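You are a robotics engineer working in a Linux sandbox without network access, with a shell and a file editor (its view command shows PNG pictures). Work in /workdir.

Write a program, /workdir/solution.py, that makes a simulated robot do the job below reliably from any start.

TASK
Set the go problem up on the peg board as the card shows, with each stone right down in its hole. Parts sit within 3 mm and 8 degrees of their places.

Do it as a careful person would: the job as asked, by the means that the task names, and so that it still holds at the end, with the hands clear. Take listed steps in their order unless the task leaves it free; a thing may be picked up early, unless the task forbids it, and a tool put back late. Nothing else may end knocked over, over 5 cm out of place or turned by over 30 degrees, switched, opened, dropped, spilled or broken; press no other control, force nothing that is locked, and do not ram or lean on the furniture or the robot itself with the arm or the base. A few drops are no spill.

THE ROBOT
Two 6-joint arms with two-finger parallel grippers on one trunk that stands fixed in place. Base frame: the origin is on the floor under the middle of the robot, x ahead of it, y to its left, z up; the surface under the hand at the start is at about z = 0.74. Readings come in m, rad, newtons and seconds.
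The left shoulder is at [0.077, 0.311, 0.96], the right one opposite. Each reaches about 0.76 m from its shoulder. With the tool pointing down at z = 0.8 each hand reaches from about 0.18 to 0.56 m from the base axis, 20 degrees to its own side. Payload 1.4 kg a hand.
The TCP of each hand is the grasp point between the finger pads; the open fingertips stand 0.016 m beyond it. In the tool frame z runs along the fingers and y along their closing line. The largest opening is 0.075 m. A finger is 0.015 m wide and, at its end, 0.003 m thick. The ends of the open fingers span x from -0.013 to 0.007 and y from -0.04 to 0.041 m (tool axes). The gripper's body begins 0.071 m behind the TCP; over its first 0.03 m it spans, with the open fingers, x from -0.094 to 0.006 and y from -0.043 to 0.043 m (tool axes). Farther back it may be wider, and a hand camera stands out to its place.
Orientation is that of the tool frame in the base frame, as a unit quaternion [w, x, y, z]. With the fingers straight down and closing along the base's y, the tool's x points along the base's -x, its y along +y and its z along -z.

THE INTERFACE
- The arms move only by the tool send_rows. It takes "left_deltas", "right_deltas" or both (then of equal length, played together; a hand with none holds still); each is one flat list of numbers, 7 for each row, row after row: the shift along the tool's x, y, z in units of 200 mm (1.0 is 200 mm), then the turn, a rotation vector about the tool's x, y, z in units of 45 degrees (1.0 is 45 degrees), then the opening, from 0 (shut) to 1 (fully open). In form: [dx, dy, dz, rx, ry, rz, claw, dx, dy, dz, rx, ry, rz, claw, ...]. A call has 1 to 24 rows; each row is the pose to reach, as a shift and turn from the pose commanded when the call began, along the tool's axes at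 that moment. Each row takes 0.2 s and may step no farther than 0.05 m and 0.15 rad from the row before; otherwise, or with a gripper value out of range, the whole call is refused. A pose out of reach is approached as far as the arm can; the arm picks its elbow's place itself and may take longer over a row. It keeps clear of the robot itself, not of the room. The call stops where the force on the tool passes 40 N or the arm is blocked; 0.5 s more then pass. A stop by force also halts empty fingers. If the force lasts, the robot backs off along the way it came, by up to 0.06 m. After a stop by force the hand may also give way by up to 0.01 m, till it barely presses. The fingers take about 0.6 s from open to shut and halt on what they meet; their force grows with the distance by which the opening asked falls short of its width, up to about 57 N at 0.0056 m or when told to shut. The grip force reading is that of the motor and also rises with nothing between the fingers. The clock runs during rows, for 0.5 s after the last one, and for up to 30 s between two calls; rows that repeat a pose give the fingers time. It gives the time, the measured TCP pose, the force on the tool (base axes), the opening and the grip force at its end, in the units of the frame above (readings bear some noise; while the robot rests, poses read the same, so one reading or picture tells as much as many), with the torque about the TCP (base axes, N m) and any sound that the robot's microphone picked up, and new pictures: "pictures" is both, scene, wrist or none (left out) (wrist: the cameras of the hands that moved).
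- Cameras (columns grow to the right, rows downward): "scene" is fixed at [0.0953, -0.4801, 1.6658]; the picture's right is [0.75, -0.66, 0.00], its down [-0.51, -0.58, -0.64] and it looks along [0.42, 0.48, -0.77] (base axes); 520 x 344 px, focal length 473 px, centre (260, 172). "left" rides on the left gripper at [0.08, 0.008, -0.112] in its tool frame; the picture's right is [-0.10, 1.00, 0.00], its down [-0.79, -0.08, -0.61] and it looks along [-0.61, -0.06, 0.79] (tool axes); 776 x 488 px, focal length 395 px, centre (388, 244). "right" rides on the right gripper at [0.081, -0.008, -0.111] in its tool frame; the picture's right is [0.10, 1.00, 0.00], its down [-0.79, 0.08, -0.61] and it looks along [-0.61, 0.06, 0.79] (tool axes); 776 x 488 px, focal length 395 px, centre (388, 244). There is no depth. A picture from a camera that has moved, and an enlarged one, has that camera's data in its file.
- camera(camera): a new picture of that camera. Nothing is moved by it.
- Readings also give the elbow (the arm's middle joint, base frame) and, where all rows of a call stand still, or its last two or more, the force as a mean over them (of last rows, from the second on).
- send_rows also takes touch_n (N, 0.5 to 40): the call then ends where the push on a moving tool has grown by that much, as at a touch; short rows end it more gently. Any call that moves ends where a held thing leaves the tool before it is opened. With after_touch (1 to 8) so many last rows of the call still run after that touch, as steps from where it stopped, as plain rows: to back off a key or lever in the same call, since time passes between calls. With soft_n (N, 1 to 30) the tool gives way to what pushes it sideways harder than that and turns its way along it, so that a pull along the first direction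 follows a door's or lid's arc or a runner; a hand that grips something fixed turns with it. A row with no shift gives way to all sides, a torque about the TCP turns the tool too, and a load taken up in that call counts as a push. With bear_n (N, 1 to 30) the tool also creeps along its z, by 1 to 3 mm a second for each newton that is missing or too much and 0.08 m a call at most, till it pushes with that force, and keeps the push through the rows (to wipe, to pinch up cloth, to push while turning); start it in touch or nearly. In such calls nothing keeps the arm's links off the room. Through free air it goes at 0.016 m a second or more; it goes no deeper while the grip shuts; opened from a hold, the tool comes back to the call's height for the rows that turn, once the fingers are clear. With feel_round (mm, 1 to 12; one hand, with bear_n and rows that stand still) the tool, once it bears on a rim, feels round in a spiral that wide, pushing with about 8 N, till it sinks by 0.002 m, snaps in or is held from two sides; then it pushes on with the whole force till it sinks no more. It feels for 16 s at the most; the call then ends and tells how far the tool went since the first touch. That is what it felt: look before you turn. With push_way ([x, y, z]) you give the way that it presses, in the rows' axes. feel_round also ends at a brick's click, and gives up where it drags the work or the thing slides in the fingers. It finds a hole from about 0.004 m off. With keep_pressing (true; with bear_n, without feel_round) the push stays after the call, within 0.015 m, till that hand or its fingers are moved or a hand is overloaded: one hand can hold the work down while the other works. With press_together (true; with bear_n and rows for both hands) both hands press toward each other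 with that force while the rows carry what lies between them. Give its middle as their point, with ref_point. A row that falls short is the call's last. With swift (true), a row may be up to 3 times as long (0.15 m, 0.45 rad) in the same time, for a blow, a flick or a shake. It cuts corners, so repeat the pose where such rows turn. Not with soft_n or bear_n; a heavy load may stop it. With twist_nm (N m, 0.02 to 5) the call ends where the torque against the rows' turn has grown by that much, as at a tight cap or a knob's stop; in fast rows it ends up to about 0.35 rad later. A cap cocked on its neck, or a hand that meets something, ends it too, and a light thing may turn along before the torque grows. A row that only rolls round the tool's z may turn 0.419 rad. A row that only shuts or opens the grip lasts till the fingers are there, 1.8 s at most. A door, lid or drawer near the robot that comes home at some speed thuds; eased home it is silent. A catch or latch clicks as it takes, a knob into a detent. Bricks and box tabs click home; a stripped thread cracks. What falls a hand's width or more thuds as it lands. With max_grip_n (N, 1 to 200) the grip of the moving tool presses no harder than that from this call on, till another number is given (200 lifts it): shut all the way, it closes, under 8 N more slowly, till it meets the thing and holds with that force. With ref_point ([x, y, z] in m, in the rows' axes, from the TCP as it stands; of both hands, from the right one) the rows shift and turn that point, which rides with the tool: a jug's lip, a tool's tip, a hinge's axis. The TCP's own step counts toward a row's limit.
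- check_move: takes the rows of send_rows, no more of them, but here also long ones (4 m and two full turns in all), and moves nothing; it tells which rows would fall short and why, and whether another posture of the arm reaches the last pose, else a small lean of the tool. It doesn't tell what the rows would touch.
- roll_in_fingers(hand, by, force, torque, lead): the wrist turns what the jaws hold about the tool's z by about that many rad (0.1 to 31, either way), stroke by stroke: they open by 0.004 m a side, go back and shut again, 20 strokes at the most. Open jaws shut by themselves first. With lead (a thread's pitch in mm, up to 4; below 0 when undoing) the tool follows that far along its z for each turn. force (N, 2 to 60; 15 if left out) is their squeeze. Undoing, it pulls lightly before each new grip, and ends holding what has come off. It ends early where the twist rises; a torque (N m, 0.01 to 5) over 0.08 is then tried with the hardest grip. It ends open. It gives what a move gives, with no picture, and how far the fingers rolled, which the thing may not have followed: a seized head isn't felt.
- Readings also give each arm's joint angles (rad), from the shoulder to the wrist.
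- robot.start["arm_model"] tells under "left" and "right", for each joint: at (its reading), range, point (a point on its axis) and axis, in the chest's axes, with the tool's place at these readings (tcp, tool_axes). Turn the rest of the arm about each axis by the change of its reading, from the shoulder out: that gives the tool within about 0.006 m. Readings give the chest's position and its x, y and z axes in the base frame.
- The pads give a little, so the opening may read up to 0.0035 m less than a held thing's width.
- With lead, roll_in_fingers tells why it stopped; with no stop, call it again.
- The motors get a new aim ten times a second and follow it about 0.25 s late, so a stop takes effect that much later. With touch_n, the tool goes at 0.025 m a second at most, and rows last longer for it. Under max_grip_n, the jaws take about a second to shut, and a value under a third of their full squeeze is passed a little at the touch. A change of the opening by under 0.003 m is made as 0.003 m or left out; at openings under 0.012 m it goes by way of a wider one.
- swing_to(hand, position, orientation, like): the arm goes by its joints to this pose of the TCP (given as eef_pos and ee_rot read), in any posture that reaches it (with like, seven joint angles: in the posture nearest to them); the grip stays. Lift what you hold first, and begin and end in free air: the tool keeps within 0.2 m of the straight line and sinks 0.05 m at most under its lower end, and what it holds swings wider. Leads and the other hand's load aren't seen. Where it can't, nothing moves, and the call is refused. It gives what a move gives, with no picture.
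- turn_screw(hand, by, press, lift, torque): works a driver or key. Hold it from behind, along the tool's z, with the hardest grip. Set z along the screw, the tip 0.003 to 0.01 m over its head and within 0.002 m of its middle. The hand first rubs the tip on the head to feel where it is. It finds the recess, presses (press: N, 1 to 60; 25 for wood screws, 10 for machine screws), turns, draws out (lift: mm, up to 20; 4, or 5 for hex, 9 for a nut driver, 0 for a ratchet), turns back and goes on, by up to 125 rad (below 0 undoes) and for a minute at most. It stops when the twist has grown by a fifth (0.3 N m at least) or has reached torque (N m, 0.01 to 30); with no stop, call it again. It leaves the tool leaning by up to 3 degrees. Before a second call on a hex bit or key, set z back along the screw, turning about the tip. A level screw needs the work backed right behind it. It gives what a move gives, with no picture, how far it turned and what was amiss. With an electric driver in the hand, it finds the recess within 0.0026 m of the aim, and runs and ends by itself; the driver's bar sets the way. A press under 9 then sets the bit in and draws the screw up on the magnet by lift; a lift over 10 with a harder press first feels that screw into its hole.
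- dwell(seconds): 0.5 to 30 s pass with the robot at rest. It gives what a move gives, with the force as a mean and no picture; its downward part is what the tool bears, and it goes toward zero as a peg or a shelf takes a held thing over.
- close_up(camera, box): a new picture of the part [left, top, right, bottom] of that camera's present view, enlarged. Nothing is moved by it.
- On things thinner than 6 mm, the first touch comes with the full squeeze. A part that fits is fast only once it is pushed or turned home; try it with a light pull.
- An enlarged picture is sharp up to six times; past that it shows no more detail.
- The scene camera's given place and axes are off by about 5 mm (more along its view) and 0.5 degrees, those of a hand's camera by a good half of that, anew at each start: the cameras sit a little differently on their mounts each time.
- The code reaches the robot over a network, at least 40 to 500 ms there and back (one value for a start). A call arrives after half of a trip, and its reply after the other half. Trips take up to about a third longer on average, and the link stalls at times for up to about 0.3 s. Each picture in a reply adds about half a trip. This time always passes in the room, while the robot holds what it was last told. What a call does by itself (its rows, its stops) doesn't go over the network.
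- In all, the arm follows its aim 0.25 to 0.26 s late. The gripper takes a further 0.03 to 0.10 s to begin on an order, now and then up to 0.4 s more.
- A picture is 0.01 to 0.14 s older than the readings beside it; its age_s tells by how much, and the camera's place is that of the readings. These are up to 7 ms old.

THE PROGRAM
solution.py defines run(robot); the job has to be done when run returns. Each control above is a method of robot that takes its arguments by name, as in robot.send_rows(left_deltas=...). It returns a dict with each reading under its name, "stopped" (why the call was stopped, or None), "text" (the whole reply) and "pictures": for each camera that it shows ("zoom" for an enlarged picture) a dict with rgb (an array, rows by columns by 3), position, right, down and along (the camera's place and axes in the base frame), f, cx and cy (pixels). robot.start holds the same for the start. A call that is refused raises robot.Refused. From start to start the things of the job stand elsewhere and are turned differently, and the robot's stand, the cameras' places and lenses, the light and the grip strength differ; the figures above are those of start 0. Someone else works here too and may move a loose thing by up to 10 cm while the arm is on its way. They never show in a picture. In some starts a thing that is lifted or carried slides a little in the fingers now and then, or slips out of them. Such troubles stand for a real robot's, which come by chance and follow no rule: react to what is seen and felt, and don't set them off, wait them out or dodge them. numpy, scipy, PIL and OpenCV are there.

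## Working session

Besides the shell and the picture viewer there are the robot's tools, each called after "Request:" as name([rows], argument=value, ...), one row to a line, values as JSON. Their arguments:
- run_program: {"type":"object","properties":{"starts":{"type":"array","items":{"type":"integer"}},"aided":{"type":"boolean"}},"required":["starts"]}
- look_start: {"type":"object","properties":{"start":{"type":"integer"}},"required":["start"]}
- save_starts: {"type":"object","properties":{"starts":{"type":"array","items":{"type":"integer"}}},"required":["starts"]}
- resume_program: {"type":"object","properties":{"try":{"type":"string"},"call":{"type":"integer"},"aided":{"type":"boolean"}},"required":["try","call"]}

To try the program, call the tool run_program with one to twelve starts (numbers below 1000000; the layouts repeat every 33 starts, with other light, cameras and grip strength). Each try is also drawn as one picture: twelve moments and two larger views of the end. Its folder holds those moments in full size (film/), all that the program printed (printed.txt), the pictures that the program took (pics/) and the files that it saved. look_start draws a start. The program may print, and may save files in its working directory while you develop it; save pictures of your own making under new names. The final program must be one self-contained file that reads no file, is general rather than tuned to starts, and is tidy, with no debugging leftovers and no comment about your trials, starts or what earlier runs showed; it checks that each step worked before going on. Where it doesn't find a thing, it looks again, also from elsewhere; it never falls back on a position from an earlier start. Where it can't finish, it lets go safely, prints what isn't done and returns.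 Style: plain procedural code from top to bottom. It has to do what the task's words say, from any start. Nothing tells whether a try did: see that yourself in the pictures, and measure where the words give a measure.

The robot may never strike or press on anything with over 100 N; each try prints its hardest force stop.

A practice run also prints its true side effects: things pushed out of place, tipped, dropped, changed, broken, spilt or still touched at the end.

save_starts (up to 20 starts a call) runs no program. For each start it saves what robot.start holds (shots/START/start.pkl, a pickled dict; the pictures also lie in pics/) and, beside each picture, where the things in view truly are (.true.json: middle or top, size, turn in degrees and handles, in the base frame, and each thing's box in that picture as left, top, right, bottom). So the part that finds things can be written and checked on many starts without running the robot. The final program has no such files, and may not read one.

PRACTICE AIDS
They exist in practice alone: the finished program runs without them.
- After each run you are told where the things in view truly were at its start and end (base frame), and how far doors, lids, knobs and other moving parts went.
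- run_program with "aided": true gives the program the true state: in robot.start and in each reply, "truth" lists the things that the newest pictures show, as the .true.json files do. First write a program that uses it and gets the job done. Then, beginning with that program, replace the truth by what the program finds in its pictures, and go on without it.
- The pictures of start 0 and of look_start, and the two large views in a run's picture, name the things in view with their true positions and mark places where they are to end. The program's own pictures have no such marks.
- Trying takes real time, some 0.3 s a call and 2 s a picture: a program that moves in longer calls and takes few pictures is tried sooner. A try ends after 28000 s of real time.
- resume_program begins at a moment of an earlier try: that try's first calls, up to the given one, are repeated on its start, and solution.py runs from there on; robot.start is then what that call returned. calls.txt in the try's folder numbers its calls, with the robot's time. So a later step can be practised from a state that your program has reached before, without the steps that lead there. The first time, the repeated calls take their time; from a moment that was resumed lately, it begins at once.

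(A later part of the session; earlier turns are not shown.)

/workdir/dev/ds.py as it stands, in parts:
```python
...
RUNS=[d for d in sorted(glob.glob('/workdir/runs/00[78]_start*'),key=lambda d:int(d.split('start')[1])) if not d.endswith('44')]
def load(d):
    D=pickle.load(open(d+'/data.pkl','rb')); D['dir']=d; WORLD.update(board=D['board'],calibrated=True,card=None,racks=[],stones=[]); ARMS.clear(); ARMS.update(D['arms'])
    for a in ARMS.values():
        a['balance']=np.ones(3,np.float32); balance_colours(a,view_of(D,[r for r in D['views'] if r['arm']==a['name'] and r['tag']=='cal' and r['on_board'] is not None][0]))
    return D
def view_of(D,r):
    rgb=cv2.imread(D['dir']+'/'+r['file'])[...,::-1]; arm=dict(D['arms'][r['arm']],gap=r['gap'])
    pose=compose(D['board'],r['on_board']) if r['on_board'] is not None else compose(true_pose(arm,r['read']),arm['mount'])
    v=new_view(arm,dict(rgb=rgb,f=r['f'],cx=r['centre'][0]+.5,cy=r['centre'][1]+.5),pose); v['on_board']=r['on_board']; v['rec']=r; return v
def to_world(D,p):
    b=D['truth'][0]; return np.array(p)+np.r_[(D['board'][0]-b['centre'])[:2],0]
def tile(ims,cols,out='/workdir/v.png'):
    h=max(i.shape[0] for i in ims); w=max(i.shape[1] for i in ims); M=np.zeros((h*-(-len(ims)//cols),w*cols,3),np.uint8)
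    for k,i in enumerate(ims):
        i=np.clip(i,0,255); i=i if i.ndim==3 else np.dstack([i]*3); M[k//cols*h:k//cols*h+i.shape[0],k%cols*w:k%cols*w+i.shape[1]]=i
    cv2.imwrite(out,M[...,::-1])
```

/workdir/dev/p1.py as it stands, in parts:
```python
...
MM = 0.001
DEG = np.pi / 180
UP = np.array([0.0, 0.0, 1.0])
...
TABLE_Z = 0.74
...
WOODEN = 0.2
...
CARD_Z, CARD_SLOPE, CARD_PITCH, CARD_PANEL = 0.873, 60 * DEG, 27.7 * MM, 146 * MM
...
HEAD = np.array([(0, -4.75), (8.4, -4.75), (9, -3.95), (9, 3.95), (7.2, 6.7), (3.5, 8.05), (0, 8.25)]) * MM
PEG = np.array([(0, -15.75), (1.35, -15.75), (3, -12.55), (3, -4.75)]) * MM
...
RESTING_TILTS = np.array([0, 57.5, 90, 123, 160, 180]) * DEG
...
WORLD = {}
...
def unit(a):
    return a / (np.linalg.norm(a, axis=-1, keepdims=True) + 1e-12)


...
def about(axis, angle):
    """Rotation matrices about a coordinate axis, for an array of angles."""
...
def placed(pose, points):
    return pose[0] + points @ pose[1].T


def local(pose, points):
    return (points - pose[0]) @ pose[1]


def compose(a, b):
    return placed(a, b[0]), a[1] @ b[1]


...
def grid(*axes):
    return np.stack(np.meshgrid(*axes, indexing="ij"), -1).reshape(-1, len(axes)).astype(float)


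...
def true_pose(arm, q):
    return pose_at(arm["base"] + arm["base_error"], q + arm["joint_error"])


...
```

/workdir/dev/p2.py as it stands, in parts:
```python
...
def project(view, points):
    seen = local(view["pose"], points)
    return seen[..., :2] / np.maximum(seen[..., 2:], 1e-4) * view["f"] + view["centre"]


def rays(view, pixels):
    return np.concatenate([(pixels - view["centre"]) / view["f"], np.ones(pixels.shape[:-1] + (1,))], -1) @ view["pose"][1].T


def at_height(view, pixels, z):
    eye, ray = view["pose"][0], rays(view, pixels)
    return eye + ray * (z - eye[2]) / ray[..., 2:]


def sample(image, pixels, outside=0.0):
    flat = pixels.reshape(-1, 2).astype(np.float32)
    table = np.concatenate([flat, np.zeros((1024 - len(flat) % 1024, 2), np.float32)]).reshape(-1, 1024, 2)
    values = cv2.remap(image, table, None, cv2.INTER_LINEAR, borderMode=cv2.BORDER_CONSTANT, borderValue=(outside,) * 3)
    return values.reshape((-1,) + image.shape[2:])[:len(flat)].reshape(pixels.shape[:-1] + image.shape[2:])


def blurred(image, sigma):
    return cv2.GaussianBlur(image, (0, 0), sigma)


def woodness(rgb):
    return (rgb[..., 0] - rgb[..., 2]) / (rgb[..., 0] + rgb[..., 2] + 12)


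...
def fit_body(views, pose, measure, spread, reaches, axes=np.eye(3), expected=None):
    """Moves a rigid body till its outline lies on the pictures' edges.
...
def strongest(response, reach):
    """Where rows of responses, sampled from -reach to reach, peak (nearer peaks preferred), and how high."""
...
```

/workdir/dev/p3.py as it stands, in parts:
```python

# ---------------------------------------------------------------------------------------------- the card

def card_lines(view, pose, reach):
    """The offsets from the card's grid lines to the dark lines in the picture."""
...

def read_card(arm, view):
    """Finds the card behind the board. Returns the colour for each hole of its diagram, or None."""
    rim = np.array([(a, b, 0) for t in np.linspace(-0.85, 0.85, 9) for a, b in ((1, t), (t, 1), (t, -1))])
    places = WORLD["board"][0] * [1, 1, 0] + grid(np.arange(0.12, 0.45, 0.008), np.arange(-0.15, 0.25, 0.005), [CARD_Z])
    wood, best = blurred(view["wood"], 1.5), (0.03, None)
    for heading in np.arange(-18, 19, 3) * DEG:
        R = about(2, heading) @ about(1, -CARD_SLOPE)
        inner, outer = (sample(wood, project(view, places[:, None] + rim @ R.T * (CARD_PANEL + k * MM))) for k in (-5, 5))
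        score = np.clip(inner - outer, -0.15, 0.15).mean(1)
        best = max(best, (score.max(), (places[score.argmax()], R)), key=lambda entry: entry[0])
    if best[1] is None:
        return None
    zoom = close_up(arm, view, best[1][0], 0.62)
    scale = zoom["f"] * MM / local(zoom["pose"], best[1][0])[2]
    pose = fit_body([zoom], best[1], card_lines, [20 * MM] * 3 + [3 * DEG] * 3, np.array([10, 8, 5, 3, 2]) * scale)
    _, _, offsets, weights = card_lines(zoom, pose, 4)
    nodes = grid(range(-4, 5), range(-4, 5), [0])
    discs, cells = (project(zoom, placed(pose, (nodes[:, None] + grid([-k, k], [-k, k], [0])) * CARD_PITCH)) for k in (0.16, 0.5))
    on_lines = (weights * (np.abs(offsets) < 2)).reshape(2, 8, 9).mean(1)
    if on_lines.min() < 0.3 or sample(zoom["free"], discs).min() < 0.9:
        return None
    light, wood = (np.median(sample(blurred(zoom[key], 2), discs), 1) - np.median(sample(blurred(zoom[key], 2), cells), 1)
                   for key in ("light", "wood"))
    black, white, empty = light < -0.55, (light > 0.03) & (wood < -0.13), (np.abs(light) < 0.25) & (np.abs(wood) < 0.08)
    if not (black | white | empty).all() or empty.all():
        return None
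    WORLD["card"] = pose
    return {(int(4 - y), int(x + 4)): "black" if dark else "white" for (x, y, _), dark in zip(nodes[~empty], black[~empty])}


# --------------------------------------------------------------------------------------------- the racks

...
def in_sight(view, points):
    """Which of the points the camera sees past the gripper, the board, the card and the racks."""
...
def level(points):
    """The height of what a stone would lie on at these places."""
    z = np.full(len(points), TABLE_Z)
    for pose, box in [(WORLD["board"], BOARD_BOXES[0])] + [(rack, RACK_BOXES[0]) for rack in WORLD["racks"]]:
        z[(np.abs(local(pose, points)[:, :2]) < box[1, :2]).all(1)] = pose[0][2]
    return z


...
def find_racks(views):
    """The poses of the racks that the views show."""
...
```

View /workdir/v.png

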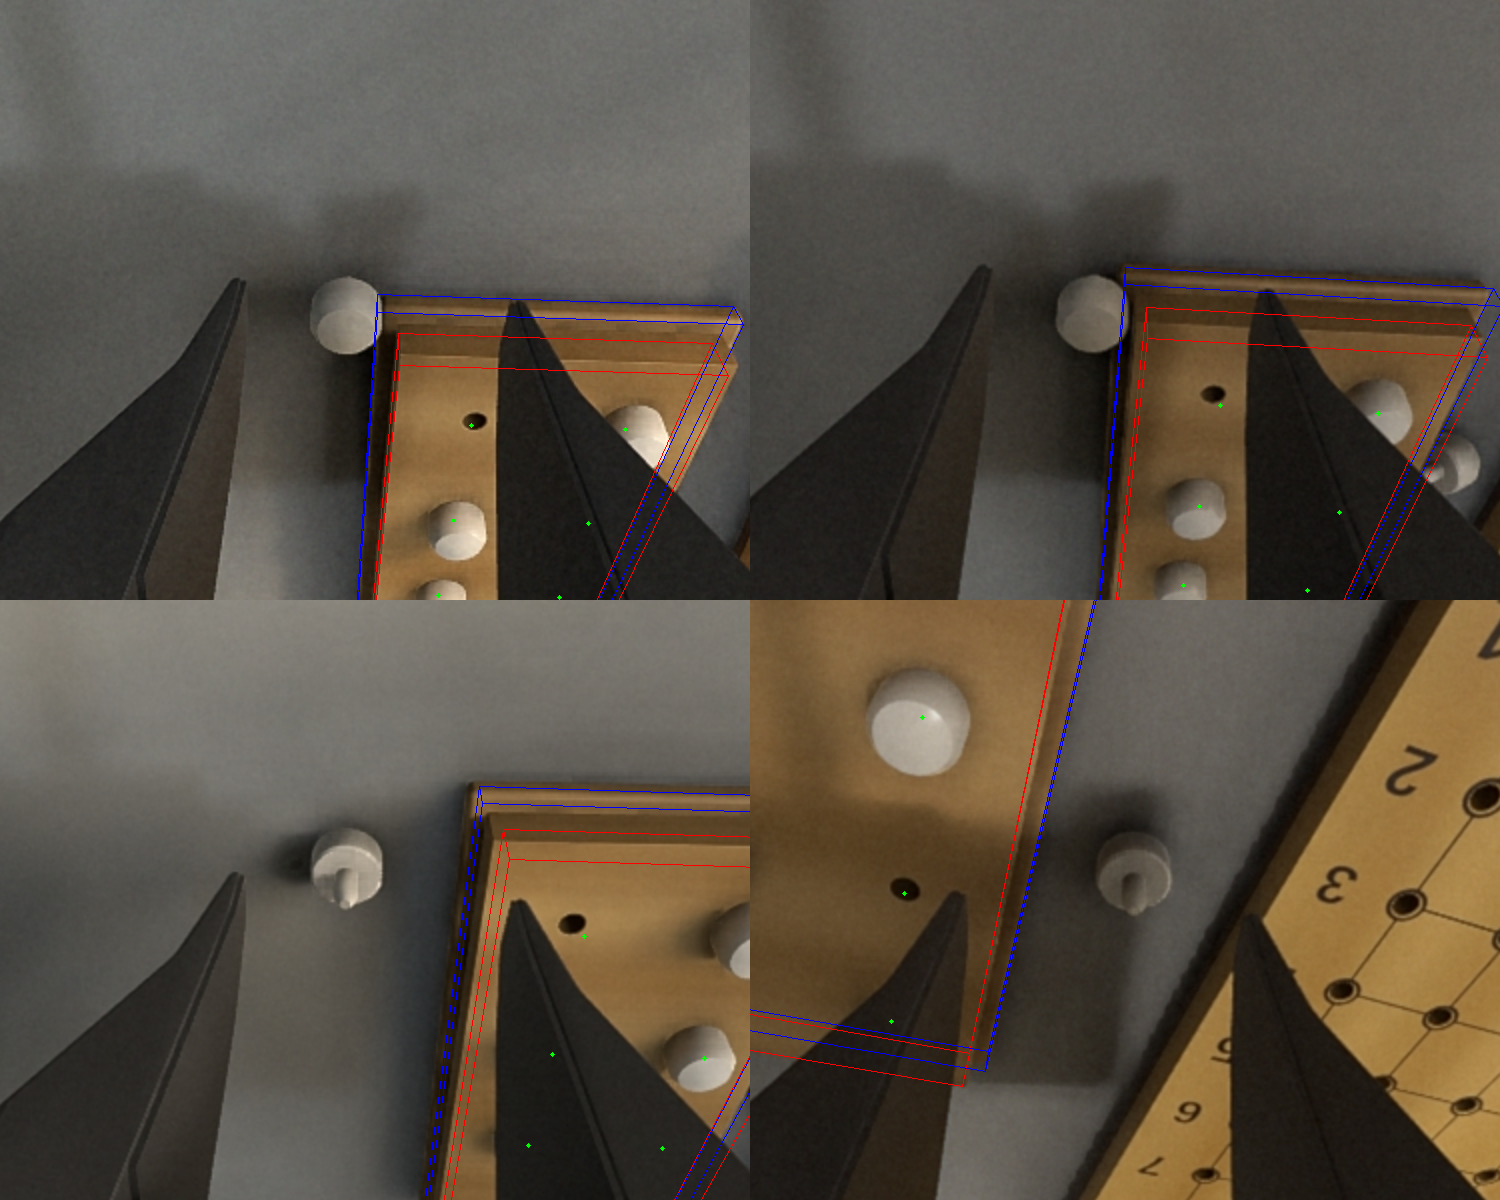

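```bash
cd /workdir; cat > /tmp/a.py <<'E'
exec(open('/workdir/dev/ds.py').read())
def close_up(arm,view,point,width):
    k=2; z=dict(view,f=view['f']*k,centre=(view['centre']+.5)*k-.5)
    for key in ('rgb','light','wood','free'): z[key]=cv2.resize(view[key],None,fx=k,fy=k,interpolation=cv2.INTER_CUBIC if key!='free' else cv2.INTER_LINEAR)
    return z
import re
src=open('dev/p3.py').read(); s=src[src.index('def read_card'):src.index('# -----------------------------------------------------------------------------------------')]
exec(s.replace('return None','globals()["L"]=locals(); return None').replace('    WORLD["card"] = pose','    globals()["L"]=locals()'))
for d in RUNS:
    D=load(d)
    for r in [r for r in D['views'] if r['tag']=='card'][1::2][:1]:
        c=read_card(None,view_of(D,r)); s=f"{d[-3:]} {c is not None} best {L['best'][0]:.2f}"
        if 'on_lines' in L: s+=f" lines {L['on_lines'].min():.2f} free {sample(L['zoom']['free'],L['discs']).min():.1f}"
        if 'light' in L:
            l,w=L['light'],L['wood']; o=np.argsort(l); b=o[:6]; o2=[i for i in np.argsort(w) if i not in b]; wh=o2[:7]; e=o2[7:]
            s+=f" black {l[b].max():.2f} white l {l[wh].min():.2f} w {w[wh].max():.2f} empty l {np.abs(l[e]).max():.2f} w {np.abs(w[e]).max():.2f}"
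        print(s)
E
python3 /tmp/a.py
```

```text
Traceback (most recent call last):
  File "/tmp/a.py", line 12, in <module>
    c=read_card(None,view_of(D,r)); s=f"{d[-3:]} {c is not None} best {L['best'][0]:.2f}"
                                                                       ^
NameError: name 'L' is not defined
```

```bash
cd /workdir; sed -i "s/^exec(s.replace('return None',/exec(s.replace('        return None','        '+'globals()[\"L\"]=locals(); return  None').replace('return None',/" /tmp/a.py; sed -i "s/s=src\[src.index('def read_card'):src.index('# ---*')\]/s=src[src.index('def read_card'):src.index('def solids')]/" /tmp/a.py; python3 /tmp/a.py
```

```text
rt7 False best 0.13 lines 0.88 free 0.0
t18 True best 0.13 lines 1.00 free 1.0 black -1.26 white l 0.26 w -0.22 empty l 0.02 w 0.01
t35 False best 0.13 lines 0.88 free 0.0
t38 False best 0.13 lines 0.75 free 0.0
t41 True best 0.14 lines 1.00 free 1.0 black -1.26 white l 0.25 w -0.21 empty l 0.03 w 0.01
t43 True best 0.15 lines 1.00 free 1.0 black -1.27 white l 0.26 w -0.23 empty l 0.03 w 0.01
t45 True best 0.15 lines 1.00 free 1.0 black -1.25 white l 0.26 w -0.21 empty l 0.03 w 0.01
t48 False best 0.13 lines 1.00 free 0.0
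t52 False best 0.14 lines 1.00 free 0.0
t57 True best 0.14 lines 1.00 free 1.0 black -1.27 white l 0.26 w -0.22 empty l 0.02 w 0.01
t60 True best 0.15 lines 1.00 free 1.0 black -1.23 white l 0.26 w -0.22 empty l 0.04 w 0.01
t64 True best 0.14 lines 0.99 free 1.0 black -1.27 white l 0.26 w -0.22 empty l 0.02 w 0.01
t65 True best 0.15 lines 1.00 free 1.0 black -1.27 white l 0.26 w -0.22 empty l 0.03 w 0.01
```

```bash
cd /workdir; python3 - <<'E'
s=open('dev/p3.py').read()
a=s.index('    _, _, offsets, weights = card_lines(zoom, pose, 4)'); b=s.index('# ----------------------------------------------------------------------------------------'+'----- the racks')
s=s[:a]+'''    points, _, offsets, weights = card_lines(zoom, pose, 4)
    missing = sample(zoom["free"], project(zoom, points)) - weights * (np.abs(offsets) < 2)
    if missing.reshape(2, 8, 9).sum(1).max() > 4 or weights.mean() < 0.5:
        return {}
    WORLD["card"] = pose
    nodes = grid(range(-4, 5), range(-4, 5), [0])
    discs, cells = (project(zoom, placed(pose, (nodes[:, None] + grid([-k, k], [-k, k], [0])) * CARD_PITCH)) for k in (0.16, 0.5))
    shown = sample(zoom["free"], cells).min(1) > 0.9
    light, wood = (np.median(sample(blurred(zoom[key], 2), discs), 1) - np.median(sample(blurred(zoom[key], 2), cells), 1)
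                   for key in ("light", "wood"))
    kinds = {"black": light < -0.6, "white": (light > 0) & (wood < -0.12), None: (np.abs(light) < 0.3) & (np.abs(wood) < 0.08)}
    return {(int(4 - y), int(x + 4)): kind for kind, fits in kinds.items() for x, y, _ in nodes[fits & shown]}


'''+s[b:]
s=s.replace('''Returns the colour for each hole of its diagram, or None."""''','''Returns the colour, or None, of each point of its diagram that shows."""''')
s=s.replace('''    if best[1] is None:
        return None''','''    if best[1] is None:
        return {}''')
s+='''

# -------------------------------------------------------------------------------------------- the stones

def with_axis(centre, axis):
    """A stone's pose; its z runs from the peg to the head."""
    side = unit(np.cross(UP, axis) + [0, 1e-6, 0])
    return centre, np.array([np.cross(side, axis), side, axis]).T


def tilt_of(pose):
    return np.arccos(np.clip(pose[1][2, 2], -1, 1))


def resting_height(tilt):
    """How high a stone's middle is over what it lies on."""
    profile = np.r_[HEAD, PEG]
    return (profile[:, 0] * np.sin(tilt) - profile[:, 1] * np.cos(tilt)).max()


def profile_edges(profile, eye, spacing):
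    """The visible edges of a convex body of revolution, in its own frame: points, tangents and weights."""
    distance, bearing = np.hypot(eye[0], eye[1]), np.arctan2(eye[1], eye[0])
    steps = np.diff(profile, axis=0)
    normals = unit(steps[:, ::-1] * [1, -1])
    # A band of the surface faces the eye where the cosine of the angle round the axis is above its limit.
    limits = ((normals * profile[:-1]).sum(1) - normals[:, 1] * eye[2]) / np.maximum(normals[:, 0] * distance, 1e-9)
    edges = []
    for k, (radius, height) in enumerate(profile[1:-1], 1):
        count = int(2 * np.pi * radius / spacing)
        for angle in (np.arange(count) + 0.5) * 2 * np.pi / count:
            facing = int(np.cos(angle) > limits[k - 1]) + int(np.cos(angle) > limits[k])
            sharp = normals[k - 1] @ normals[k] < 0.8
            if facing == 1 or facing == 2 and sharp:
                edges.append((radius, height, angle, 0, 0, 1, 1 if facing == 1 else 0.2))
    for k in np.flatnonzero(np.abs(limits) < 1):
        count = int(np.linalg.norm(steps[k]) * distance / np.linalg.norm(eye) / spacing + 0.5)
        edges += [(*(profile[k] + steps[k] * (i + 0.5) / count), side * np.arccos(limits[k]), *steps[k], 0, 1)
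                  for i in range(count) for side in (-1, 1)]
    radius, height, angle, outward, upward, around, weights = np.array(edges).reshape(-1, 7).T
    cos, sin = np.cos(angle + bearing), np.sin(angle + bearing)
    return np.c_[radius * cos, radius * sin, height], unit(np.c_[outward * cos - around * sin, outward * sin + around * cos, upward]), weights


def stone_outline(view, pose, spacing):
    """The points on a stone's edges that the camera sees, their normals in the picture and their weights."""
    eye, parts = local(pose, view["pose"][0]), []
    for profile, other in ((HEAD, PEG), (PEG, HEAD)):
        points, tangents, weights = profile_edges(profile, eye, spacing)
        toward = points[:, None] + unit(eye - points)[:, None] * np.arange(0.5, 20, 0.7)[:, None] * MM
        wall = other[other[:, 0] > 0]
        hidden = (np.hypot(toward[..., 0], toward[..., 1]) < np.interp(toward[..., 2], wall[:, 1], wall[:, 0], 0, 0)).any(1)
        parts.append(np.c_[points, tangents, weights][~hidden])
    parts = np.concatenate(parts)
    points = placed(pose, parts[:, :3])
    normals = unit(project(view, points + 0.1 * MM * parts[:, 3:6] @ pose[1].T) - project(view, points))[:, ::-1] * [1, -1]
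    return points, normals, parts[:, 6] * in_sight(view, points)


def edge_strength(view, pixels, normals):
    """How clearly, from 0 to 1, the picture has an edge with these normals at these pixels."""
    if "slopes" not in view:
        sigma = np.clip(view["f"] / 1100, 0.7, 1.5)
        both = blurred(np.dstack([view["light"], 2 * woodness(view["rgb"])]), sigma)
        view["slopes"] = np.dstack(np.gradient(both, axis=(1, 0))) * 2.5 * np.hypot(sigma, 0.8)
    slopes = sample(view["slopes"], pixels)
    x, y = slopes[..., :2], slopes[..., 2:]
    crossing, running = (np.linalg.norm(a * x + b * y, axis=-1) for a, b in
                         ((normals[..., :1], normals[..., 1:]), (normals[..., 1:], -normals[..., :1])))
    clear = np.maximum(crossing - 1.5 * running, 0)
    return clear / (clear + 0.07)


def stone_edges(view, pose, reach):
    """The offsets from a stone's outline to the edges in the picture."""
    points, normals, weights = stone_outline(view, pose, 0.7 * MM)
    line = project(view, points)[:, None] + normals[:, None] * np.linspace(-reach, reach, 2 * int(reach) + 5)[:, None]
    strength = edge_strength(view, line, normals[:, None])
    offsets, peak = strongest((strength / (1 - strength)) ** 0.7, reach)
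    return points, normals, offsets, weights * np.minimum(peak, 1.5) ** 2 / 2


def stone_match(view, pose):
    """How much of a stone's outline lies on edges, less a share for all that should, and how much should."""
    points, normals, weights = stone_outline(view, pose, 0.7 * MM)
    slack = max(0.15 * MM * pixels_per_metre(view, pose[0]), 0.5)
    line = project(view, points)[:, None] + normals[:, None] * np.array([-slack, 0, slack])[:, None]
    return weights @ (edge_strength(view, line, normals[:, None]).max(1) - 0.3), weights.sum()


def pixels_per_metre(view, point):
    return view["f"] / local(view["pose"], point)[2]


def slide_outline(view, pose, reach):
    """Slides a stone across the line of sight to where its outline fits roughly. Returns the fit and the new middle."""
    scale = pixels_per_metre(view, pose[0]) * 0.5 * MM
    key = ("patch", *np.round(pose[0] / (40 * MM)))
    if view.get("patch_key") != key:
        corner = project(view, pose[0]) - 80 * scale
        pixels = corner + grid(range(320), range(320)).reshape(320, 320, 2) * scale / 2
        ways = np.arange(8) * np.pi / 8
        maps = [edge_strength(view, pixels, np.array([np.cos(way), np.sin(way)])) for way in ways]
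        view["patch"] = corner, scale, np.array([blurred(cv2.dilate(m.astype(np.float32), np.ones((5, 5))), 2)[::2, ::2] for m in maps])
        view["patch_key"] = key
    corner, scale, maps = view["patch"]
    points, normals, weights = stone_outline(view, pose, 1.5 * MM)
    shifts = grid(*[range(-int(reach / 0.5 / MM), int(reach / 0.5 / MM) + 1)] * 2).astype(int)
    cells = np.clip(np.round((project(view, points) - corner) / scale).astype(int)[:, None] + shifts, 0, 159)
    ways = np.round(np.arctan2(normals[:, 1], normals[:, 0]) * 8 / np.pi).astype(int) % 8
    fits = weights @ (maps[ways[:, None], cells[..., 0], cells[..., 1]] - 0.35)
    ray = rays(view, project(view, pose[0]) + shifts[fits.argmax()] * scale)
    return fits.max(), view["pose"][0] + ray * local(view["pose"], pose[0])[2]


def fit_stone(view, pose, shift, twist, slack, expected=None):
    """Fits a stone to one view, from within about the slack. It may well be off by that shift and twist."""
    reaches = np.maximum(np.array([1, 0.7, 0.5, 0.35, 0.3]) * slack * pixels_per_metre(view, pose[0]), 1.5)
    return fit_body([view], pose, stone_edges, [*np.broadcast_to(shift, 3), twist, twist, twist], reaches, expected=expected)


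def all_axes(count):
    heights, angles = 1 - 2 * np.arange(count) / (count - 1), np.arange(count) * np.pi * (3 - 5 ** 0.5)
    return np.c_[np.sqrt(1 - heights ** 2) * np.cos(angles), np.sqrt(1 - heights ** 2) * np.sin(angles), heights]


def shifted(view, by):
    return dict(view, pose=(view["pose"][0] + by, view["pose"][1]))


def resting_stone(views, place):
    """How a stone near the place lies, from several close views. Returns its pose and how well it matches."""
    floors, guesses = set(level(place + grid([-0.005, 0.005], [-0.005, 0.005], [0]))), []
    for floor in floors:
        for axis in all_axes(260):
            height = floor + resting_height(np.arccos(axis[2]))
            fit, middle = slide_outline(views[0], with_axis(at_height(views[0], project(views[0], place), height), axis), 7 * MM)
            middle = at_height(views[0], project(views[0], middle), height)
            others = [slide_outline(view, with_axis(middle, axis), 3 * MM) for view in views[1:]]
            guesses.append((fit + sum(other[0] for other in others), axis, middle, [middle] + [other[1] for other in others]))
    results = []
    for _ in range(6):
        _, axis, middle, middles = max(guesses, key=lambda guess: guess[0])
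        guesses = [guess for guess in guesses if guess[1] @ axis < np.cos(22 * DEG) or abs(guess[2][2] - middle[2]) > 10 * MM]
        pose = with_axis(middle, axis)
        for slack in (1.5 * MM, 0.8 * MM):
            middles = [fit_stone(view, (seen, pose[1]), 1.5 * MM, 3 * DEG, slack)[0] for view, seen in zip(views, middles)]
            together = [shifted(view, middle - seen) for view, seen in zip(views, middles)]
            reach = slack * pixels_per_metre(views[0], middle)
            pose = fit_body(together, pose, stone_edges, [0.1 * MM] * 3 + [10 * DEG] * 3, reach * np.array([1, 0.7, 0.5]))
        fit, size = np.sum([stone_match(view, pose) for view in together], axis=0)
        rests = np.abs(RESTING_TILTS - tilt_of(pose)).min() < 6 * DEG
        results.append((fit + 4 * rests, fit / max(size, 60), (np.mean(middles, axis=0), pose[1])))
    _, match, pose = max(results, key=lambda result: result[0])
    return pose, match, results
'''
open('dev/p3.py','w').write(s)
E
cat > dev/e_stone.py <<'E'
exec(open('/workdir/dev/ds.py').read())
def draw(v,pose,size=30*MM,out=250):
    c=project(v,pose[0]); k=out/(size*1.3*pixels_per_metre(v,pose[0])); M=np.array([[k,0,out/2-k*c[0]],[0,k,out/2-k*c[1]]])
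    i=cv2.warpAffine(v['rgb'],M,(out,out)); i=np.ascontiguousarray(np.clip(i*130/np.percentile(i,80),0,255).astype(np.uint8)); P,N,W=stone_outline(v,pose,1.2*MM)
    for p,w in zip(project(v,P)@M[:,:2].T+M[:,2],W):
        if w>0: cv2.circle(i,tuple(p.round().astype(int).tolist()),1,(255,0,0) if w>.5 else (0,255,0),-1)
    return i
if __name__=='__main__':
  rng=np.random.default_rng(0); ims=[]
  for d in RUNS[int(sys.argv[1])::2]:
    D=load(d); WORLD['racks']=find_racks([view_of(D,r) for r in D['views'] if r['tag']=='survey'])
    Z=[r for r in D['views'] if r['tag']=='zoom']
    for k in range(0,len(Z),3):
        vs=[view_of(D,Z[k+i]) for i in (2,0,1)]; t=Z[k]['stone']; c=to_world(D,t['centre']); c[2]=.752; t0=time.time()
        pose,m,res=resting_stone(vs,c); res.sort(key=lambda r:-r[0])
        print(d[-2:],Z[k]['file'][5:8],t['name'][:1],'true',t['tilt'],'est %.0f m %.2f z %.1f'%(tilt_of(pose)/DEG,m,(pose[0][2]-TABLE_Z-resting_height(tilt_of(pose)))/MM),' '.join('%.0f:%.0f/%.0f'%(r[0],tilt_of(r[2])/DEG,np.arccos(min(1,r[2][1][:,2]@pose[1][:,2]))/DEG) for r in res[:4]),'%.1fs'%(time.time()-t0),'BAD' if abs(t['tilt']-tilt_of(pose)/DEG)>10 else '',flush=True)
E
(python3 dev/e_stone.py 0 > /tmp/o0 & python3 dev/e_stone.py 1 > /tmp/o1; wait); cat /tmp/o0 /tmp/o1
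```

```text
t7 036 w true 58 est 59 m 0.50 z -1.6 171:59/0 171:59/0 115:81/30 101:40/62 9.5s 
t7 047 w true 90 est 90 m 0.51 z -0.6 209:90/0 208:90/0 101:67/152 89:147/88 2.6s 
t7 089 b true 0 est 0 m 0.40 z -4.0 135:0/0 114:68/68 100:75/76 91:118/118 2.9s 
35 036 w true 123 est 123 m 0.54 z -0.5 245:123/0 113:103/23 111:143/21 86:69/81 4.1s 
41 036 w true 0 est 1 m 0.55 z -2.1 190:1/0 188:1/0 188:1/0 170:3/4 2.8s 
41 046 w true 122 est 122 m 0.54 z -0.8 204:122/0 154:114/10 143:134/17 100:50/168 3.6s 
41 089 b true 58 est 59 m 0.53 z -5.1 215:59/0 85:121/179 85:139/112 84:87/31 2.6s 
45 036 w true 180 est 180 m 0.47 z -0.4 200:180/0 103:76/104 102:66/114 93:65/115 2.6s 
45 077 b true 0 est 0 m 0.50 z -1.2 156:0/0 155:0/0 154:1/1 131:8/7 2.5s 
45 088 b true 90 est 91 m 0.49 z -5.0 208:91/0 207:91/0 102:123/40 89:75/165 3.3s 
52 037 w true 90 est 90 m 0.53 z -1.5 239:90/0 239:90/0 109:72/23 104:118/35 2.7s 
52 048 w true 99 est 99 m 0.53 z -0.9 205:99/0 154:90/12 97:135/48 94:66/161 2.9s 
60 038 w true 0 est 63 m 0.49 z 2.8 144:63/0 138:65/3 135:69/6 100:47/31 3.1s BAD
60 083 b true 99 est 84 m 0.08 z -0.6 29:84/0 14:119/59 5:104/28 5:71/81 13.3s BAD
60 094 b true 180 est 180 m 0.41 z -3.9 149:180/0 70:159/20 68:94/86 65:158/22 5.2s 
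65 037 w true 180 est 180 m 0.48 z -2.3 207:180/0 110:77/102 109:61/118 105:65/114 2.9s 
65 047 w true 180 est 180 m 0.54 z -0.3 209:180/0 108:63/117 108:78/102 98:71/109 2.9s 
65 058 w true 0 est 0 m 0.56 z -1.6 166:0/0 163:2/2 163:1/0 121:68/68 2.6s 
65 101 b true 180 est 180 m 0.47 z -1.9 203:180/0 109:166/14 98:87/93 80:101/79 6.1s 
18 037 w true 0 est 1 m 0.57 z -2.6 172:1/0 170:1/1 170:1/0 121:61/62 7.4s 
18 080 b true 123 est 124 m 0.53 z -4.2 229:124/0 219:123/1 157:106/24 89:145/45 2.7s 
18 091 b true 57 est 115 m 0.30 z -2.4 128:115/0 124:134/28 108:140/25 107:157/46 2.7s BAD
38 037 w true 0 est 1 m 0.54 z -1.7 184:1/0 184:1/0 184:1/0 183:1/1 3.0s 
38 080 b true 58 est 57 m 0.54 z -2.7 186:57/0 131:76/27 117:131/168 114:137/117 2.9s 
43 036 w true 180 est 179 m 0.51 z -1.8 217:179/0 120:75/104 119:65/115 96:57/123 5.4s 
43 046 w true 122 est 122 m 0.55 z -0.8 235:122/0 202:117/5 144:135/17 129:53/173 2.7s 
43 089 b true 0 est 0 m 0.54 z -1.9 183:0/0 183:0/0 182:0/1 142:14/14 2.7s 
43 099 b true 0 est 0 m 0.54 z -2.9 164:0/0 164:1/0 163:0/0 126:69/69 2.6s 
43 110 b true 0 est 1 m 0.49 z -1.9 149:1/0 149:1/0 106:73/74 96:69/69 2.8s 
43 120 b true 0 est 1 m 0.47 z -0.2 141:1/0 138:2/0 113:19/18 94:19/18 2.5s 
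48 037 w true 0 est 84 m 0.11 z 1.3 43:84/0 42:125/62 19:45/79 16:59/32 2.7s BAD
48 047 w true 0 est 110 m 0.11 z -0.5 21:110/0 10:89/159 -2:98/94 -9:79/78 19.4s BAD
48 058 w true 0 est 1 m 0.37 z -2.5 119:1/0 95:73/74 89:61/61 83:92/91 2.9s 
48 100 b true 0 est 115 m -0.01 z -1.7 -2:115/0 -5:78/62 -10:110/120 -11:114/45 11.8s BAD
48 111 b true 180 est 69 m 0.04 z -0.2 15:69/0 5:93/38 2:119/50 -6:132/75 2.7s BAD
57 070 b true 160 est 161 m 0.50 z -1.6 217:161/0 212:160/2 115:144/17 100:126/45 2.7s 
64 037 w true 123 est 122 m 0.53 z 0.3 226:122/0 226:122/0 117:104/24 105:14/130 2.5s 
64 081 b true 90 est 90 m 0.50 z -5.0 209:90/0 209:90/0 96:118/37 83:159/83 2.6s 
```

```bash
cd /workdir; python3 - <<'E'
s=open('dev/p3.py').read()
s=s.replace('''        both = blurred(np.dstack([view["light"], 2 * woodness(view["rgb"])]), sigma)
        view["slopes"] = np.dstack(np.gradient(both, axis=(1, 0))) * 2.5 * np.hypot(sigma, 0.8)
''','''        both = blurred(view["rgb"] @ np.float32([[1 / 3, 1], [1 / 3, 0], [1 / 3, -1]]), sigma)
        brightness = blurred(both[..., 0], 7 * sigma)[..., None] + 8
        view["slopes"] = np.dstack(np.gradient(both, axis=(1, 0))) * np.float32(2.5 * np.hypot(sigma, 0.8)) / brightness
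''')
open('dev/p3.py','w').write(s)
s=open('dev/ds.py').read()
s=s.replace("return np.array(p)+np.r_[(D['board'][0]-b['centre'])[:2],0]","return placed(D['board'],(np.array(p)-b['centre']-[0,0,.01])@about(2,(b['yaw']+90)*DEG))")
open('dev/ds.py','w').write(s)
s=open('dev/e_stone.py').read()
s=s.replace("""        print(d[-2:],Z""","""        OUT.append((d,k,pose,m,t))
        if abs(t['tilt']-tilt_of(pose)/DEG)>10 or m<.4: ims+=[draw(v,fit_stone(v,pose,3*MM,.1*DEG,3*MM),45*MM) for v in vs]
        print(d[-2:],Z""").replace("ims=[]","ims=[]; OUT=[]")
s+="  pickle.dump((OUT,ims),open('/tmp/fit%s.pkl'%sys.argv[1],'wb'))\n"
open('dev/e_stone.py','w').write(s)
E
export OMP_NUM_THREADS=1; (python3 dev/e_stone.py 0 > /tmp/o0 & python3 dev/e_stone.py 1 > /tmp/o1; wait); cat /tmp/o0 /tmp/o1 | cut -c1-70; python3 -c "
exec(open('/workdir/dev/ds.py').read()); tile(sum((pickle.load(open('/tmp/fit%d.pkl'%k,'rb'))[1] for k in (0,1)),[]),6)"
```

```text
t7 036 w true 58 est 59 m 0.49 z -2.0 170:59/0 170:59/0 114:81/30 100:
t7 047 w true 90 est 90 m 0.51 z -0.5 207:90/0 206:90/0 100:68/153 88:
t7 089 b true 0 est 1 m 0.40 z -4.2 134:1/0 117:70/71 99:55/55 93:74/7
35 036 w true 123 est 123 m 0.54 z -0.4 244:123/0 117:142/20 113:103/2
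41 036 w true 0 est 1 m 0.54 z -2.1 186:1/0 186:1/0 186:1/0 179:2/2 2.
41 046 w true 122 est 122 m 0.53 z -0.6 200:122/0 152:113/11 143:134/1
41 089 b true 58 est 59 m 0.53 z -5.1 215:59/0 85:138/112 79:87/32 78:
45 036 w true 180 est 180 m 0.47 z -0.3 201:180/0 105:66/114 104:76/10
45 077 b true 0 est 1 m 0.50 z -1.1 154:1/0 149:3/3 132:10/10 129:10/1
45 088 b true 90 est 91 m 0.49 z -5.0 209:91/0 207:91/0 100:123/40 89:
52 037 w true 90 est 90 m 0.52 z -1.0 234:90/0 105:72/23 95:117/34 86:
52 048 w true 99 est 99 m 0.51 z -0.8 199:99/0 146:88/14 94:134/47 92:
60 038 w true 0 est 0 m 0.54 z -2.4 195:0/0 195:0/0 177:3/4 138:65/65 
60 083 b true 99 est 99 m 0.48 z -2.7 179:99/0 116:92/10 71:116/24 65:
60 094 b true 180 est 179 m 0.43 z -0.7 157:179/0 84:161/18 75:158/21 
65 037 w true 180 est 180 m 0.48 z -2.2 207:180/0 109:62/118 106:77/10
65 047 w true 180 est 180 m 0.53 z -0.2 205:180/0 106:78/102 103:70/11
65 058 w true 0 est 1 m 0.55 z -1.8 163:1/0 160:0/1 118:65/65 110:68/6
65 101 b true 180 est 180 m 0.46 z -2.0 195:180/0 90:157/23 82:86/94 8
18 037 w true 0 est 1 m 0.57 z -2.4 170:1/0 168:1/0 167:1/1 116:69/69 
18 080 b true 123 est 124 m 0.52 z -4.1 226:124/0 218:123/1 155:106/23
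18 091 b true 57 est 57 m 0.50 z -1.9 157:57/0 126:135/167 123:113/161
38 037 w true 0 est 1 m 0.53 z -1.5 183:1/0 182:1/0 182:1/0 181:1/0 2.
38 080 b true 58 est 57 m 0.53 z -2.6 184:57/0 130:77/27 115:131/168 1
43 036 w true 180 est 179 m 0.50 z -1.7 217:179/0 119:75/104 119:65/11
43 046 w true 122 est 122 m 0.54 z -0.7 230:122/0 168:117/7 140:135/18
43 089 b true 0 est 0 m 0.55 z -2.2 186:0/0 185:1/1 185:0/0 140:62/63 
43 099 b true 0 est 1 m 0.53 z -3.1 164:1/0 164:1/0 130:56/57 129:69/6
43 110 b true 0 est 3 m 0.47 z -1.8 143:3/0 141:1/1 103:18/20 98:68/70
43 120 b true 0 est 2 m 0.48 z -0.3 141:2/0 140:2/0 113:16/15 108:54/5
48 037 w true 0 est 1 m 0.43 z -0.2 129:1/0 107:61/62 107:16/17 104:8/
48 047 w true 0 est 1 m 0.50 z -5.1 178:1/0 117:65/66 111:71/72 94:43/
48 058 w true 0 est 1 m 0.47 z -4.2 149:1/0 149:1/0 149:1/0 91:73/74 4
48 100 b true 0 est 2 m 0.49 z -1.7 109:2/0 106:1/2 101:7/6 79:63/65 2
48 111 b true 180 est 179 m 0.44 z -2.4 141:179/0 87:171/8 62:139/42 5
57 070 b true 160 est 161 m 0.50 z -1.6 215:161/0 210:161/1 111:143/18
64 037 w true 123 est 122 m 0.52 z 0.3 224:122/0 224:122/0 120:60/175 
64 081 b true 90 est 90 m 0.49 z -5.1 207:90/0 207:90/0 114:78/19 81:1
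```

View /workdir/v.png

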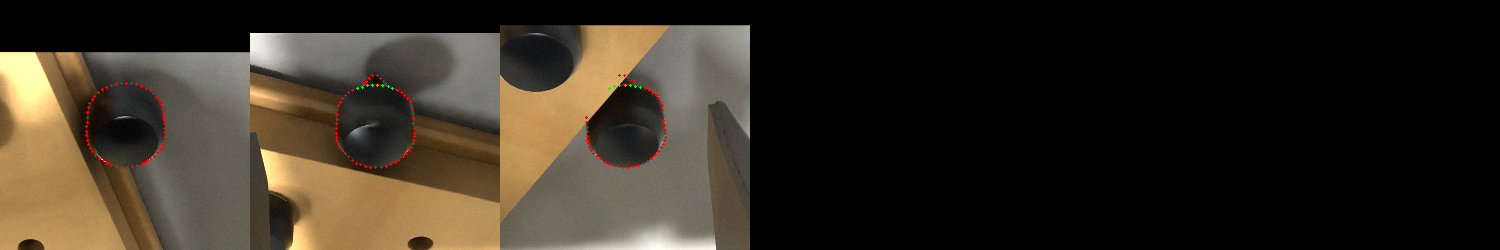

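```bash
cd /workdir; cat > /tmp/a.py <<'E'
exec(open('/workdir/dev/ds.py').read())
OUT=sum((pickle.load(open('/tmp/fit%d.pkl'%k,'rb'))[0] for k in (0,1)),[]); cur=None; S=[]
for d,k,pose,m,t in OUT:
    if d!=cur: D=load(d); WORLD['racks']=find_racks([view_of(D,r) for r in D['views'] if r['tag']=='survey']); cur=d; Z=[r for r in D['views'] if r['tag']=='zoom']
    s=''
    for r in Z[k:k+3]:
        v=view_of(D,r); p=(slide_outline(v,pose,6*MM)[1],pose[1])
        for sl in (1.5,.6,.4): p=fit_stone(v,p,8*MM,.2*DEG,sl*MM)
        fit,size=stone_match(v,p); s+=' | %s %5.1f %3.0f'%('B' if r['on_board'] is not None else '-',(p[0][2]-TABLE_Z-resting_height(tilt_of(pose)))/MM,size)
        if r['on_board'] is not None:
            arm=D['arms'][r['arm']]; s+=' k%s'%((compose(true_pose(arm,r['read']),arm['mount'])[0]-v['pose'][0])/MM).round(1)
            if size>60: S.append((d,r,p,t))
    print(d[-2:],r['arm'][0],t['name'][0],'%3d'%t['tilt'],s)
pickle.dump(S,open('/tmp/S.pkl','wb'))
E
python3 /tmp/a.py
```

```text
t7 r w  58  | -  -1.2  84 | -  -1.7 142 | -  -1.8 112
t7 r w  90  | B  -0.6 123 k[ 0.3  0.5 -2.3] | -  -1.9 113 | B   0.8 144 k[-0.4  1.4 -1.6]
t7 l b   0  | -  -5.0 117 | -  -3.7  95 | -  -3.7  94
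35 r w 123  | B  -0.5 142 k[ 0.8  0.1 -0.9] | -  -1.0 144 | B   0.3 157 k[ 0.8  1.4 -0.4]
41 r w   0  | -  -2.6 118 | -  -2.1 116 | -  -1.9 102
41 r w 122  | B  -0.2 144 k[ 0.8 -0.  -1.6] | -  -2.0  63 | B   0.5 143 k[ 0.2 -0.2 -1.9]
41 l b  58  | -  -6.8 153 | -  -3.4 100 | -  -5.3 145
45 r w 180  | B  -0.6 142 k[-0.6 -0.4 -1.6] | B  -0.2 140 k[ 1.3 -1.9 -0.9] | B  -0.1 137 k[-0.6  0.1 -1.7]
45 l b   0  | -  -2.2 117 | -  -2.4  90 | B   1.5  94 k[ 0.2  1.7 -2.4]
45 l b  90  | -  -4.1 142 | -  -5.3 121 | -  -5.7 157
52 r w  90  | B  -0.5 141 k[ 0.3  0.5 -1.7] | -  -1.9 142 | B  -0.9 159 k[ 0.  -0.5  0. ]
52 r w  99  | B  -0.5 132 k[ 0.1  0.8 -1.6] | -  -1.5  81 | B  -0.9 154 k[-0.6  0.9 -0.3]
60 r w   0  | -  -2.2 120 | -  -2.9 122 | -  -2.0 110
60 l b  99  | -  -2.9 101 | -  -2.3 125 | B  -1.8 143 k[-0.4  1.3 -0.7]
60 l b 180  | B  -1.1 108 k[ 0.7  0.2 -0.7] | B  -0.1 114 k[-0.1 -0.4 -0.7] | B  -1.4 137 k[1.2 2.2 0.6]
65 r w 180  | -  -1.9 142 | -  -2.5 142 | -  -2.3 139
65 r w 180  | B  -0.6  96 k[-0.4 -0.2 -0.7] | B  -0.2 142 k[-1.1 -1.4 -0.7] | B   0.1 139 k[-1.5  0.7 -1.9]
65 r w   0  | -  -1.2  79 | -  -1.9 116 | -  -2.0  98
65 l b 180  | B  -3.2 144 k[ 0.1 -0.5 -0.7] | B  -0.3 142 k[ 0.2 -0.2 -1.5] | B  -1.5 140 k[-0.   0.2 -0.6]
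18 r w   0  | -  -2.5  66 | -  -2.4 122 | -  -2.5 100
18 l b 123  | -  -6.6 159 | B  -4.9 126 k[-1.6 -0.3 -3. ] | -  -4.6 139
18 l b  57  | B  -1.5 117 k[-0.9  0.9 -0.9] | B   0.6  98 k[-1.   0.  -2.4] | B  -5.2  88 k[-1.3  0.2 -1.2]
38 r w   0  | -  -2.1 118 | -  -2.1 116 | B  -0.1 102 k[-0.2  0.4 -0.7]
38 l b  58  | B  -4.1  84 k[-0.1 -1.2 -1. ] | B  -2.4 142 k[-0.4 -1.  -1.8] | B  -2.1 112 k[-0.2 -0.4 -0.6]
43 r w 180  | -  -1.7 142 | -  -1.5 142 | -  -1.9 139
43 r w 122  | B  -0.5 145 k[ 0.3 -0.8 -1.9] | -  -1.6 113 | B  -0.1 143 k[ 0.1 -0.  -1.5]
43 l b   0  | -  -3.8 116 | B  -0.3 117 k[-0.1  0.  -2.9] | B  -2.0 100 k[0.4 1.  0.2]
43 l b   0  | -  -3.4 116 | -  -2.5  74 | -  -3.1 100
43 l b   0  | -  -2.9  75 | -  -1.9 117 | B  -1.0 102 k[ 0.2  0.4 -1.1]
43 l b   0  | B  -1.4  72 k[-0.1  0.2 -0.6] | B   1.3 117 k[-0.1 -0.7 -3.1] | B  -0.5 100 k[ 0.3 -0.1 -1.8]
48 r w   0  | B  -0.5 122 k[-1.2 -0.  -3.2] | -  -4.7  54 | B   0.5 116 k[-1.   0.6 -3.8]
48 r w   0  | -  -3.7  91 | -  -6.2 124 | -  -5.6 116
48 r w   0  | -  -3.2 122 | -  -4.8  57 | -  -3.9 114
48 l b   0  | -  -2.6  65 | -  -2.8  51 | B  -1.1 100 k[-0.8  2.4 -1.3]
48 l b 180  | -  -1.8 100 | B  -3.2  86 k[-1.1  0.3 -1.6] | B  -1.3 126 k[-0.9  2.2 -1.1]
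57 l b 160  | B  -1.6 141 k[-1.8 -1.6 -1. ] | B  -2.3 140 k[-1.4 -0.5 -2.2] | B  -0.5 144 k[ 0.1  0.2 -2.1]
64 r w 123  | B   0.4 145 k[ 0.3 -1.1 -2.6] | B  -0.7 135 k[ 1.5 -2.2 -0. ] | B   1.0 143 k[-0.5  0.3 -2.5]
64 l b  90  | -  -5.4 155 | -  -3.1 117 | -  -7.0 141
```

```bash
cd /workdir; cat >> dev/p3.py <<'E'


def blob_scores(view, places):
    """How much it looks like a stone's head at these places: no wood inside, and an edge all round."""
    ray = unit(places - view["pose"][0])
    side = unit(np.cross(ray, view["pose"][1][:, 1]))
    middles = project(view, places)
    a, b = (project(view, places + MM * way) - middles for way in (side, np.cross(ray, side)))
    angles = np.arange(14)[:, None] * np.pi / 7
    spokes = a[:, None] * np.cos(angles) + b[:, None] * np.sin(angles)
    colour = blurred(np.dstack([view["light"], 1.5 * view["wood"]]), 0.7)
    rings = np.array([sample(colour, middles[:, None] + radius * spokes) for radius in (4, 6.5, 9, 11.5, 14)])
    steps = np.linalg.norm(np.diff(rings, axis=0), axis=-1)
    edges = np.maximum(steps[1:3].max(0) - 0.5 * np.minimum(steps[0], steps[3]), 0)
    return (edges / (edges + 0.1)).mean(1) * (rings[0, ..., 1].mean(1) < 1.5 * WOODEN)


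def stone_places(views):
    """Where the views suggest a stone, the clearest first."""
    xs, ys = np.arange(0.18, 0.78, 2 * MM), np.arange(-0.62, 0.62, 2 * MM)
    places = grid(xs, ys, [0])
    floor = level(places)
    places[:, 2] = floor + np.where(floor > TABLE_Z, 8, 13) * MM
    sums, weights = np.zeros((2, len(xs), len(ys)), np.float32)
    for view in views:
        toward = view["pose"][0] - places
        quality = np.clip(toward[:, 2] / (toward ** 2).sum(1) - 1.6, 0, 2)
        seen = np.flatnonzero((quality > 0) & (sample(cv2.erode(view["free"], np.ones((25, 25)), borderValue=0), project(view, places)) > 0.9))
        seen = seen[in_sight(view, places[seen])]
        scores, weight = np.zeros((2, len(places)), np.float32)
        if len(seen):
            scores[seen], weight[seen] = blob_scores(view, places[seen]), quality[seen]
        scores, weight = scores.reshape(sums.shape), weight.reshape(sums.shape)
        sums += weight * blurred(cv2.dilate(scores, np.ones((3, 3))), 0.7)
        weights += weight
    scores = sums / (weights + 0.2)
    peaks = np.flatnonzero((scores == cv2.dilate(scores, np.ones((13, 13)))) & (scores > 0.3))
    return [(places[k], scores.flat[k]) for k in peaks[np.argsort(-scores.flat[peaks])]]
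E
cat > dev/e_survey.py <<'E'
exec(open('/workdir/dev/ds.py').read())
for d in RUNS:
    D=load(d); vs=[view_of(D,r) for r in D['views'] if r['tag']=='survey']; WORLD['racks']=find_racks(vs); t0=time.time()
    C=stone_places(vs); T={tuple(np.round(t['centre'],2)):t for r in D['views'] for t in (r.get('truth') or []) if 'stone' in t['name']}
    P=np.array([c[0] for c in C]); used=set(); L=[];Rk=[]
    for t in T.values():
        e=np.linalg.norm((P-to_world(D,t['centre']))[:,:2],axis=1); k=e.argmin(); used.add(k) if e[k]<.012 else 0
        (L if t['centre'][2]<.76 else Rk).append('%s%d'%(t['name'][0],100*C[k][1]) if e[k]<.012 else t['name'][0]+'MISS')
    print(d[-2:],'%.1fs'%(time.time()-t0),'rack',' '.join(sorted(Rk,key=lambda s:s[1:])[:3]),'| loose',*L,'| false',[(int(100*c[1]),*(c[0]*1000).round().astype(int).tolist()) for k,c in enumerate(C) if k not in used][:4],len(C)-len(used))
E
python3 dev/e_survey.py
```

```text
t7 0.8s rack w70 w73 w74 | loose b79 w70 w70 wMISS bMISS | false [(58, 338, -216, 753), (57, 326, -132, 753), (55, 344, 98, 753), (55, 328, -152, 753)] 79
18 0.7s rack w71 w73 w73 | loose b82 b77 w80 wMISS bMISS | false [(50, 468, 232, 753), (50, 338, -194, 753), (49, 474, -228, 753), (49, 458, -230, 753)] 83
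35 0.6s rack w67 w70 w74 | loose w68 wMISS bMISS | false [(59, 480, -380, 753), (55, 476, 128, 753), (50, 458, 128, 753), (49, 464, -214, 753)] 76
38 0.6s rack w69 w74 w75 | loose b82 w75 wMISS bMISS | false [(57, 466, -312, 753), (52, 470, -200, 753), (52, 388, -192, 753), (51, 454, -200, 753)] 83
41 0.6s rack w69 w73 w73 | loose b83 w75 w71 wMISS bMISS | false [(55, 470, -184, 753), (53, 458, -200, 753), (52, 470, -316, 753), (49, 460, 138, 753)] 86
43 0.6s rack w72 w74 w75 | loose b79 b81 b81 b80 w75 w72 wMISS bMISS | false [(58, 466, -314, 753), (55, 472, -186, 753), (55, 378, -184, 753), (54, 428, -312, 753)] 65
45 0.6s rack w72 w73 w74 | loose b80 b80 w77 wMISS bMISS | false [(61, 460, 162, 753), (56, 480, 168, 753), (52, 468, -316, 753), (52, 470, 278, 753)] 92
48 0.6s rack w66 w69 w71 | loose b77 b80 w73 w77 w65 wMISS bMISS | false [(56, 462, 306, 753), (54, 468, 174, 753), (48, 446, 172, 753), (47, 470, 196, 753)] 75
52 0.6s rack w71 w73 w73 | loose w67 w73 wMISS bMISS | false [(54, 466, -344, 753), (54, 466, -180, 753), (52, 460, 144, 753), (50, 374, -174, 753)] 96
57 0.6s rack w73 w73 w74 | loose b77 wMISS bMISS | false [(56, 470, 176, 753), (56, 466, -416, 753), (54, 340, -270, 753), (51, 326, -12, 753)] 75
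60 0.6s rack w49 w70 w70 | loose b78 b77 wMISS bMISS w74 | false [(54, 470, 202, 753), (53, 472, 342, 753), (51, 452, -116, 753), (49, 488, 204, 753)] 81
64 0.6s rack w41 w69 w69 | loose b80 w69 wMISS bMISS | false [(56, 474, -152, 753), (54, 462, 234, 753), (53, 464, 260, 753), (51, 468, 286, 753)] 93
65 0.6s rack w71 w72 w75 | loose b75 w73 w82 w80 wMISS bMISS | false [(51, 476, -152, 753), (50, 468, -272, 753), (49, 468, 176, 753), (48, 466, 334, 753)] 71
```

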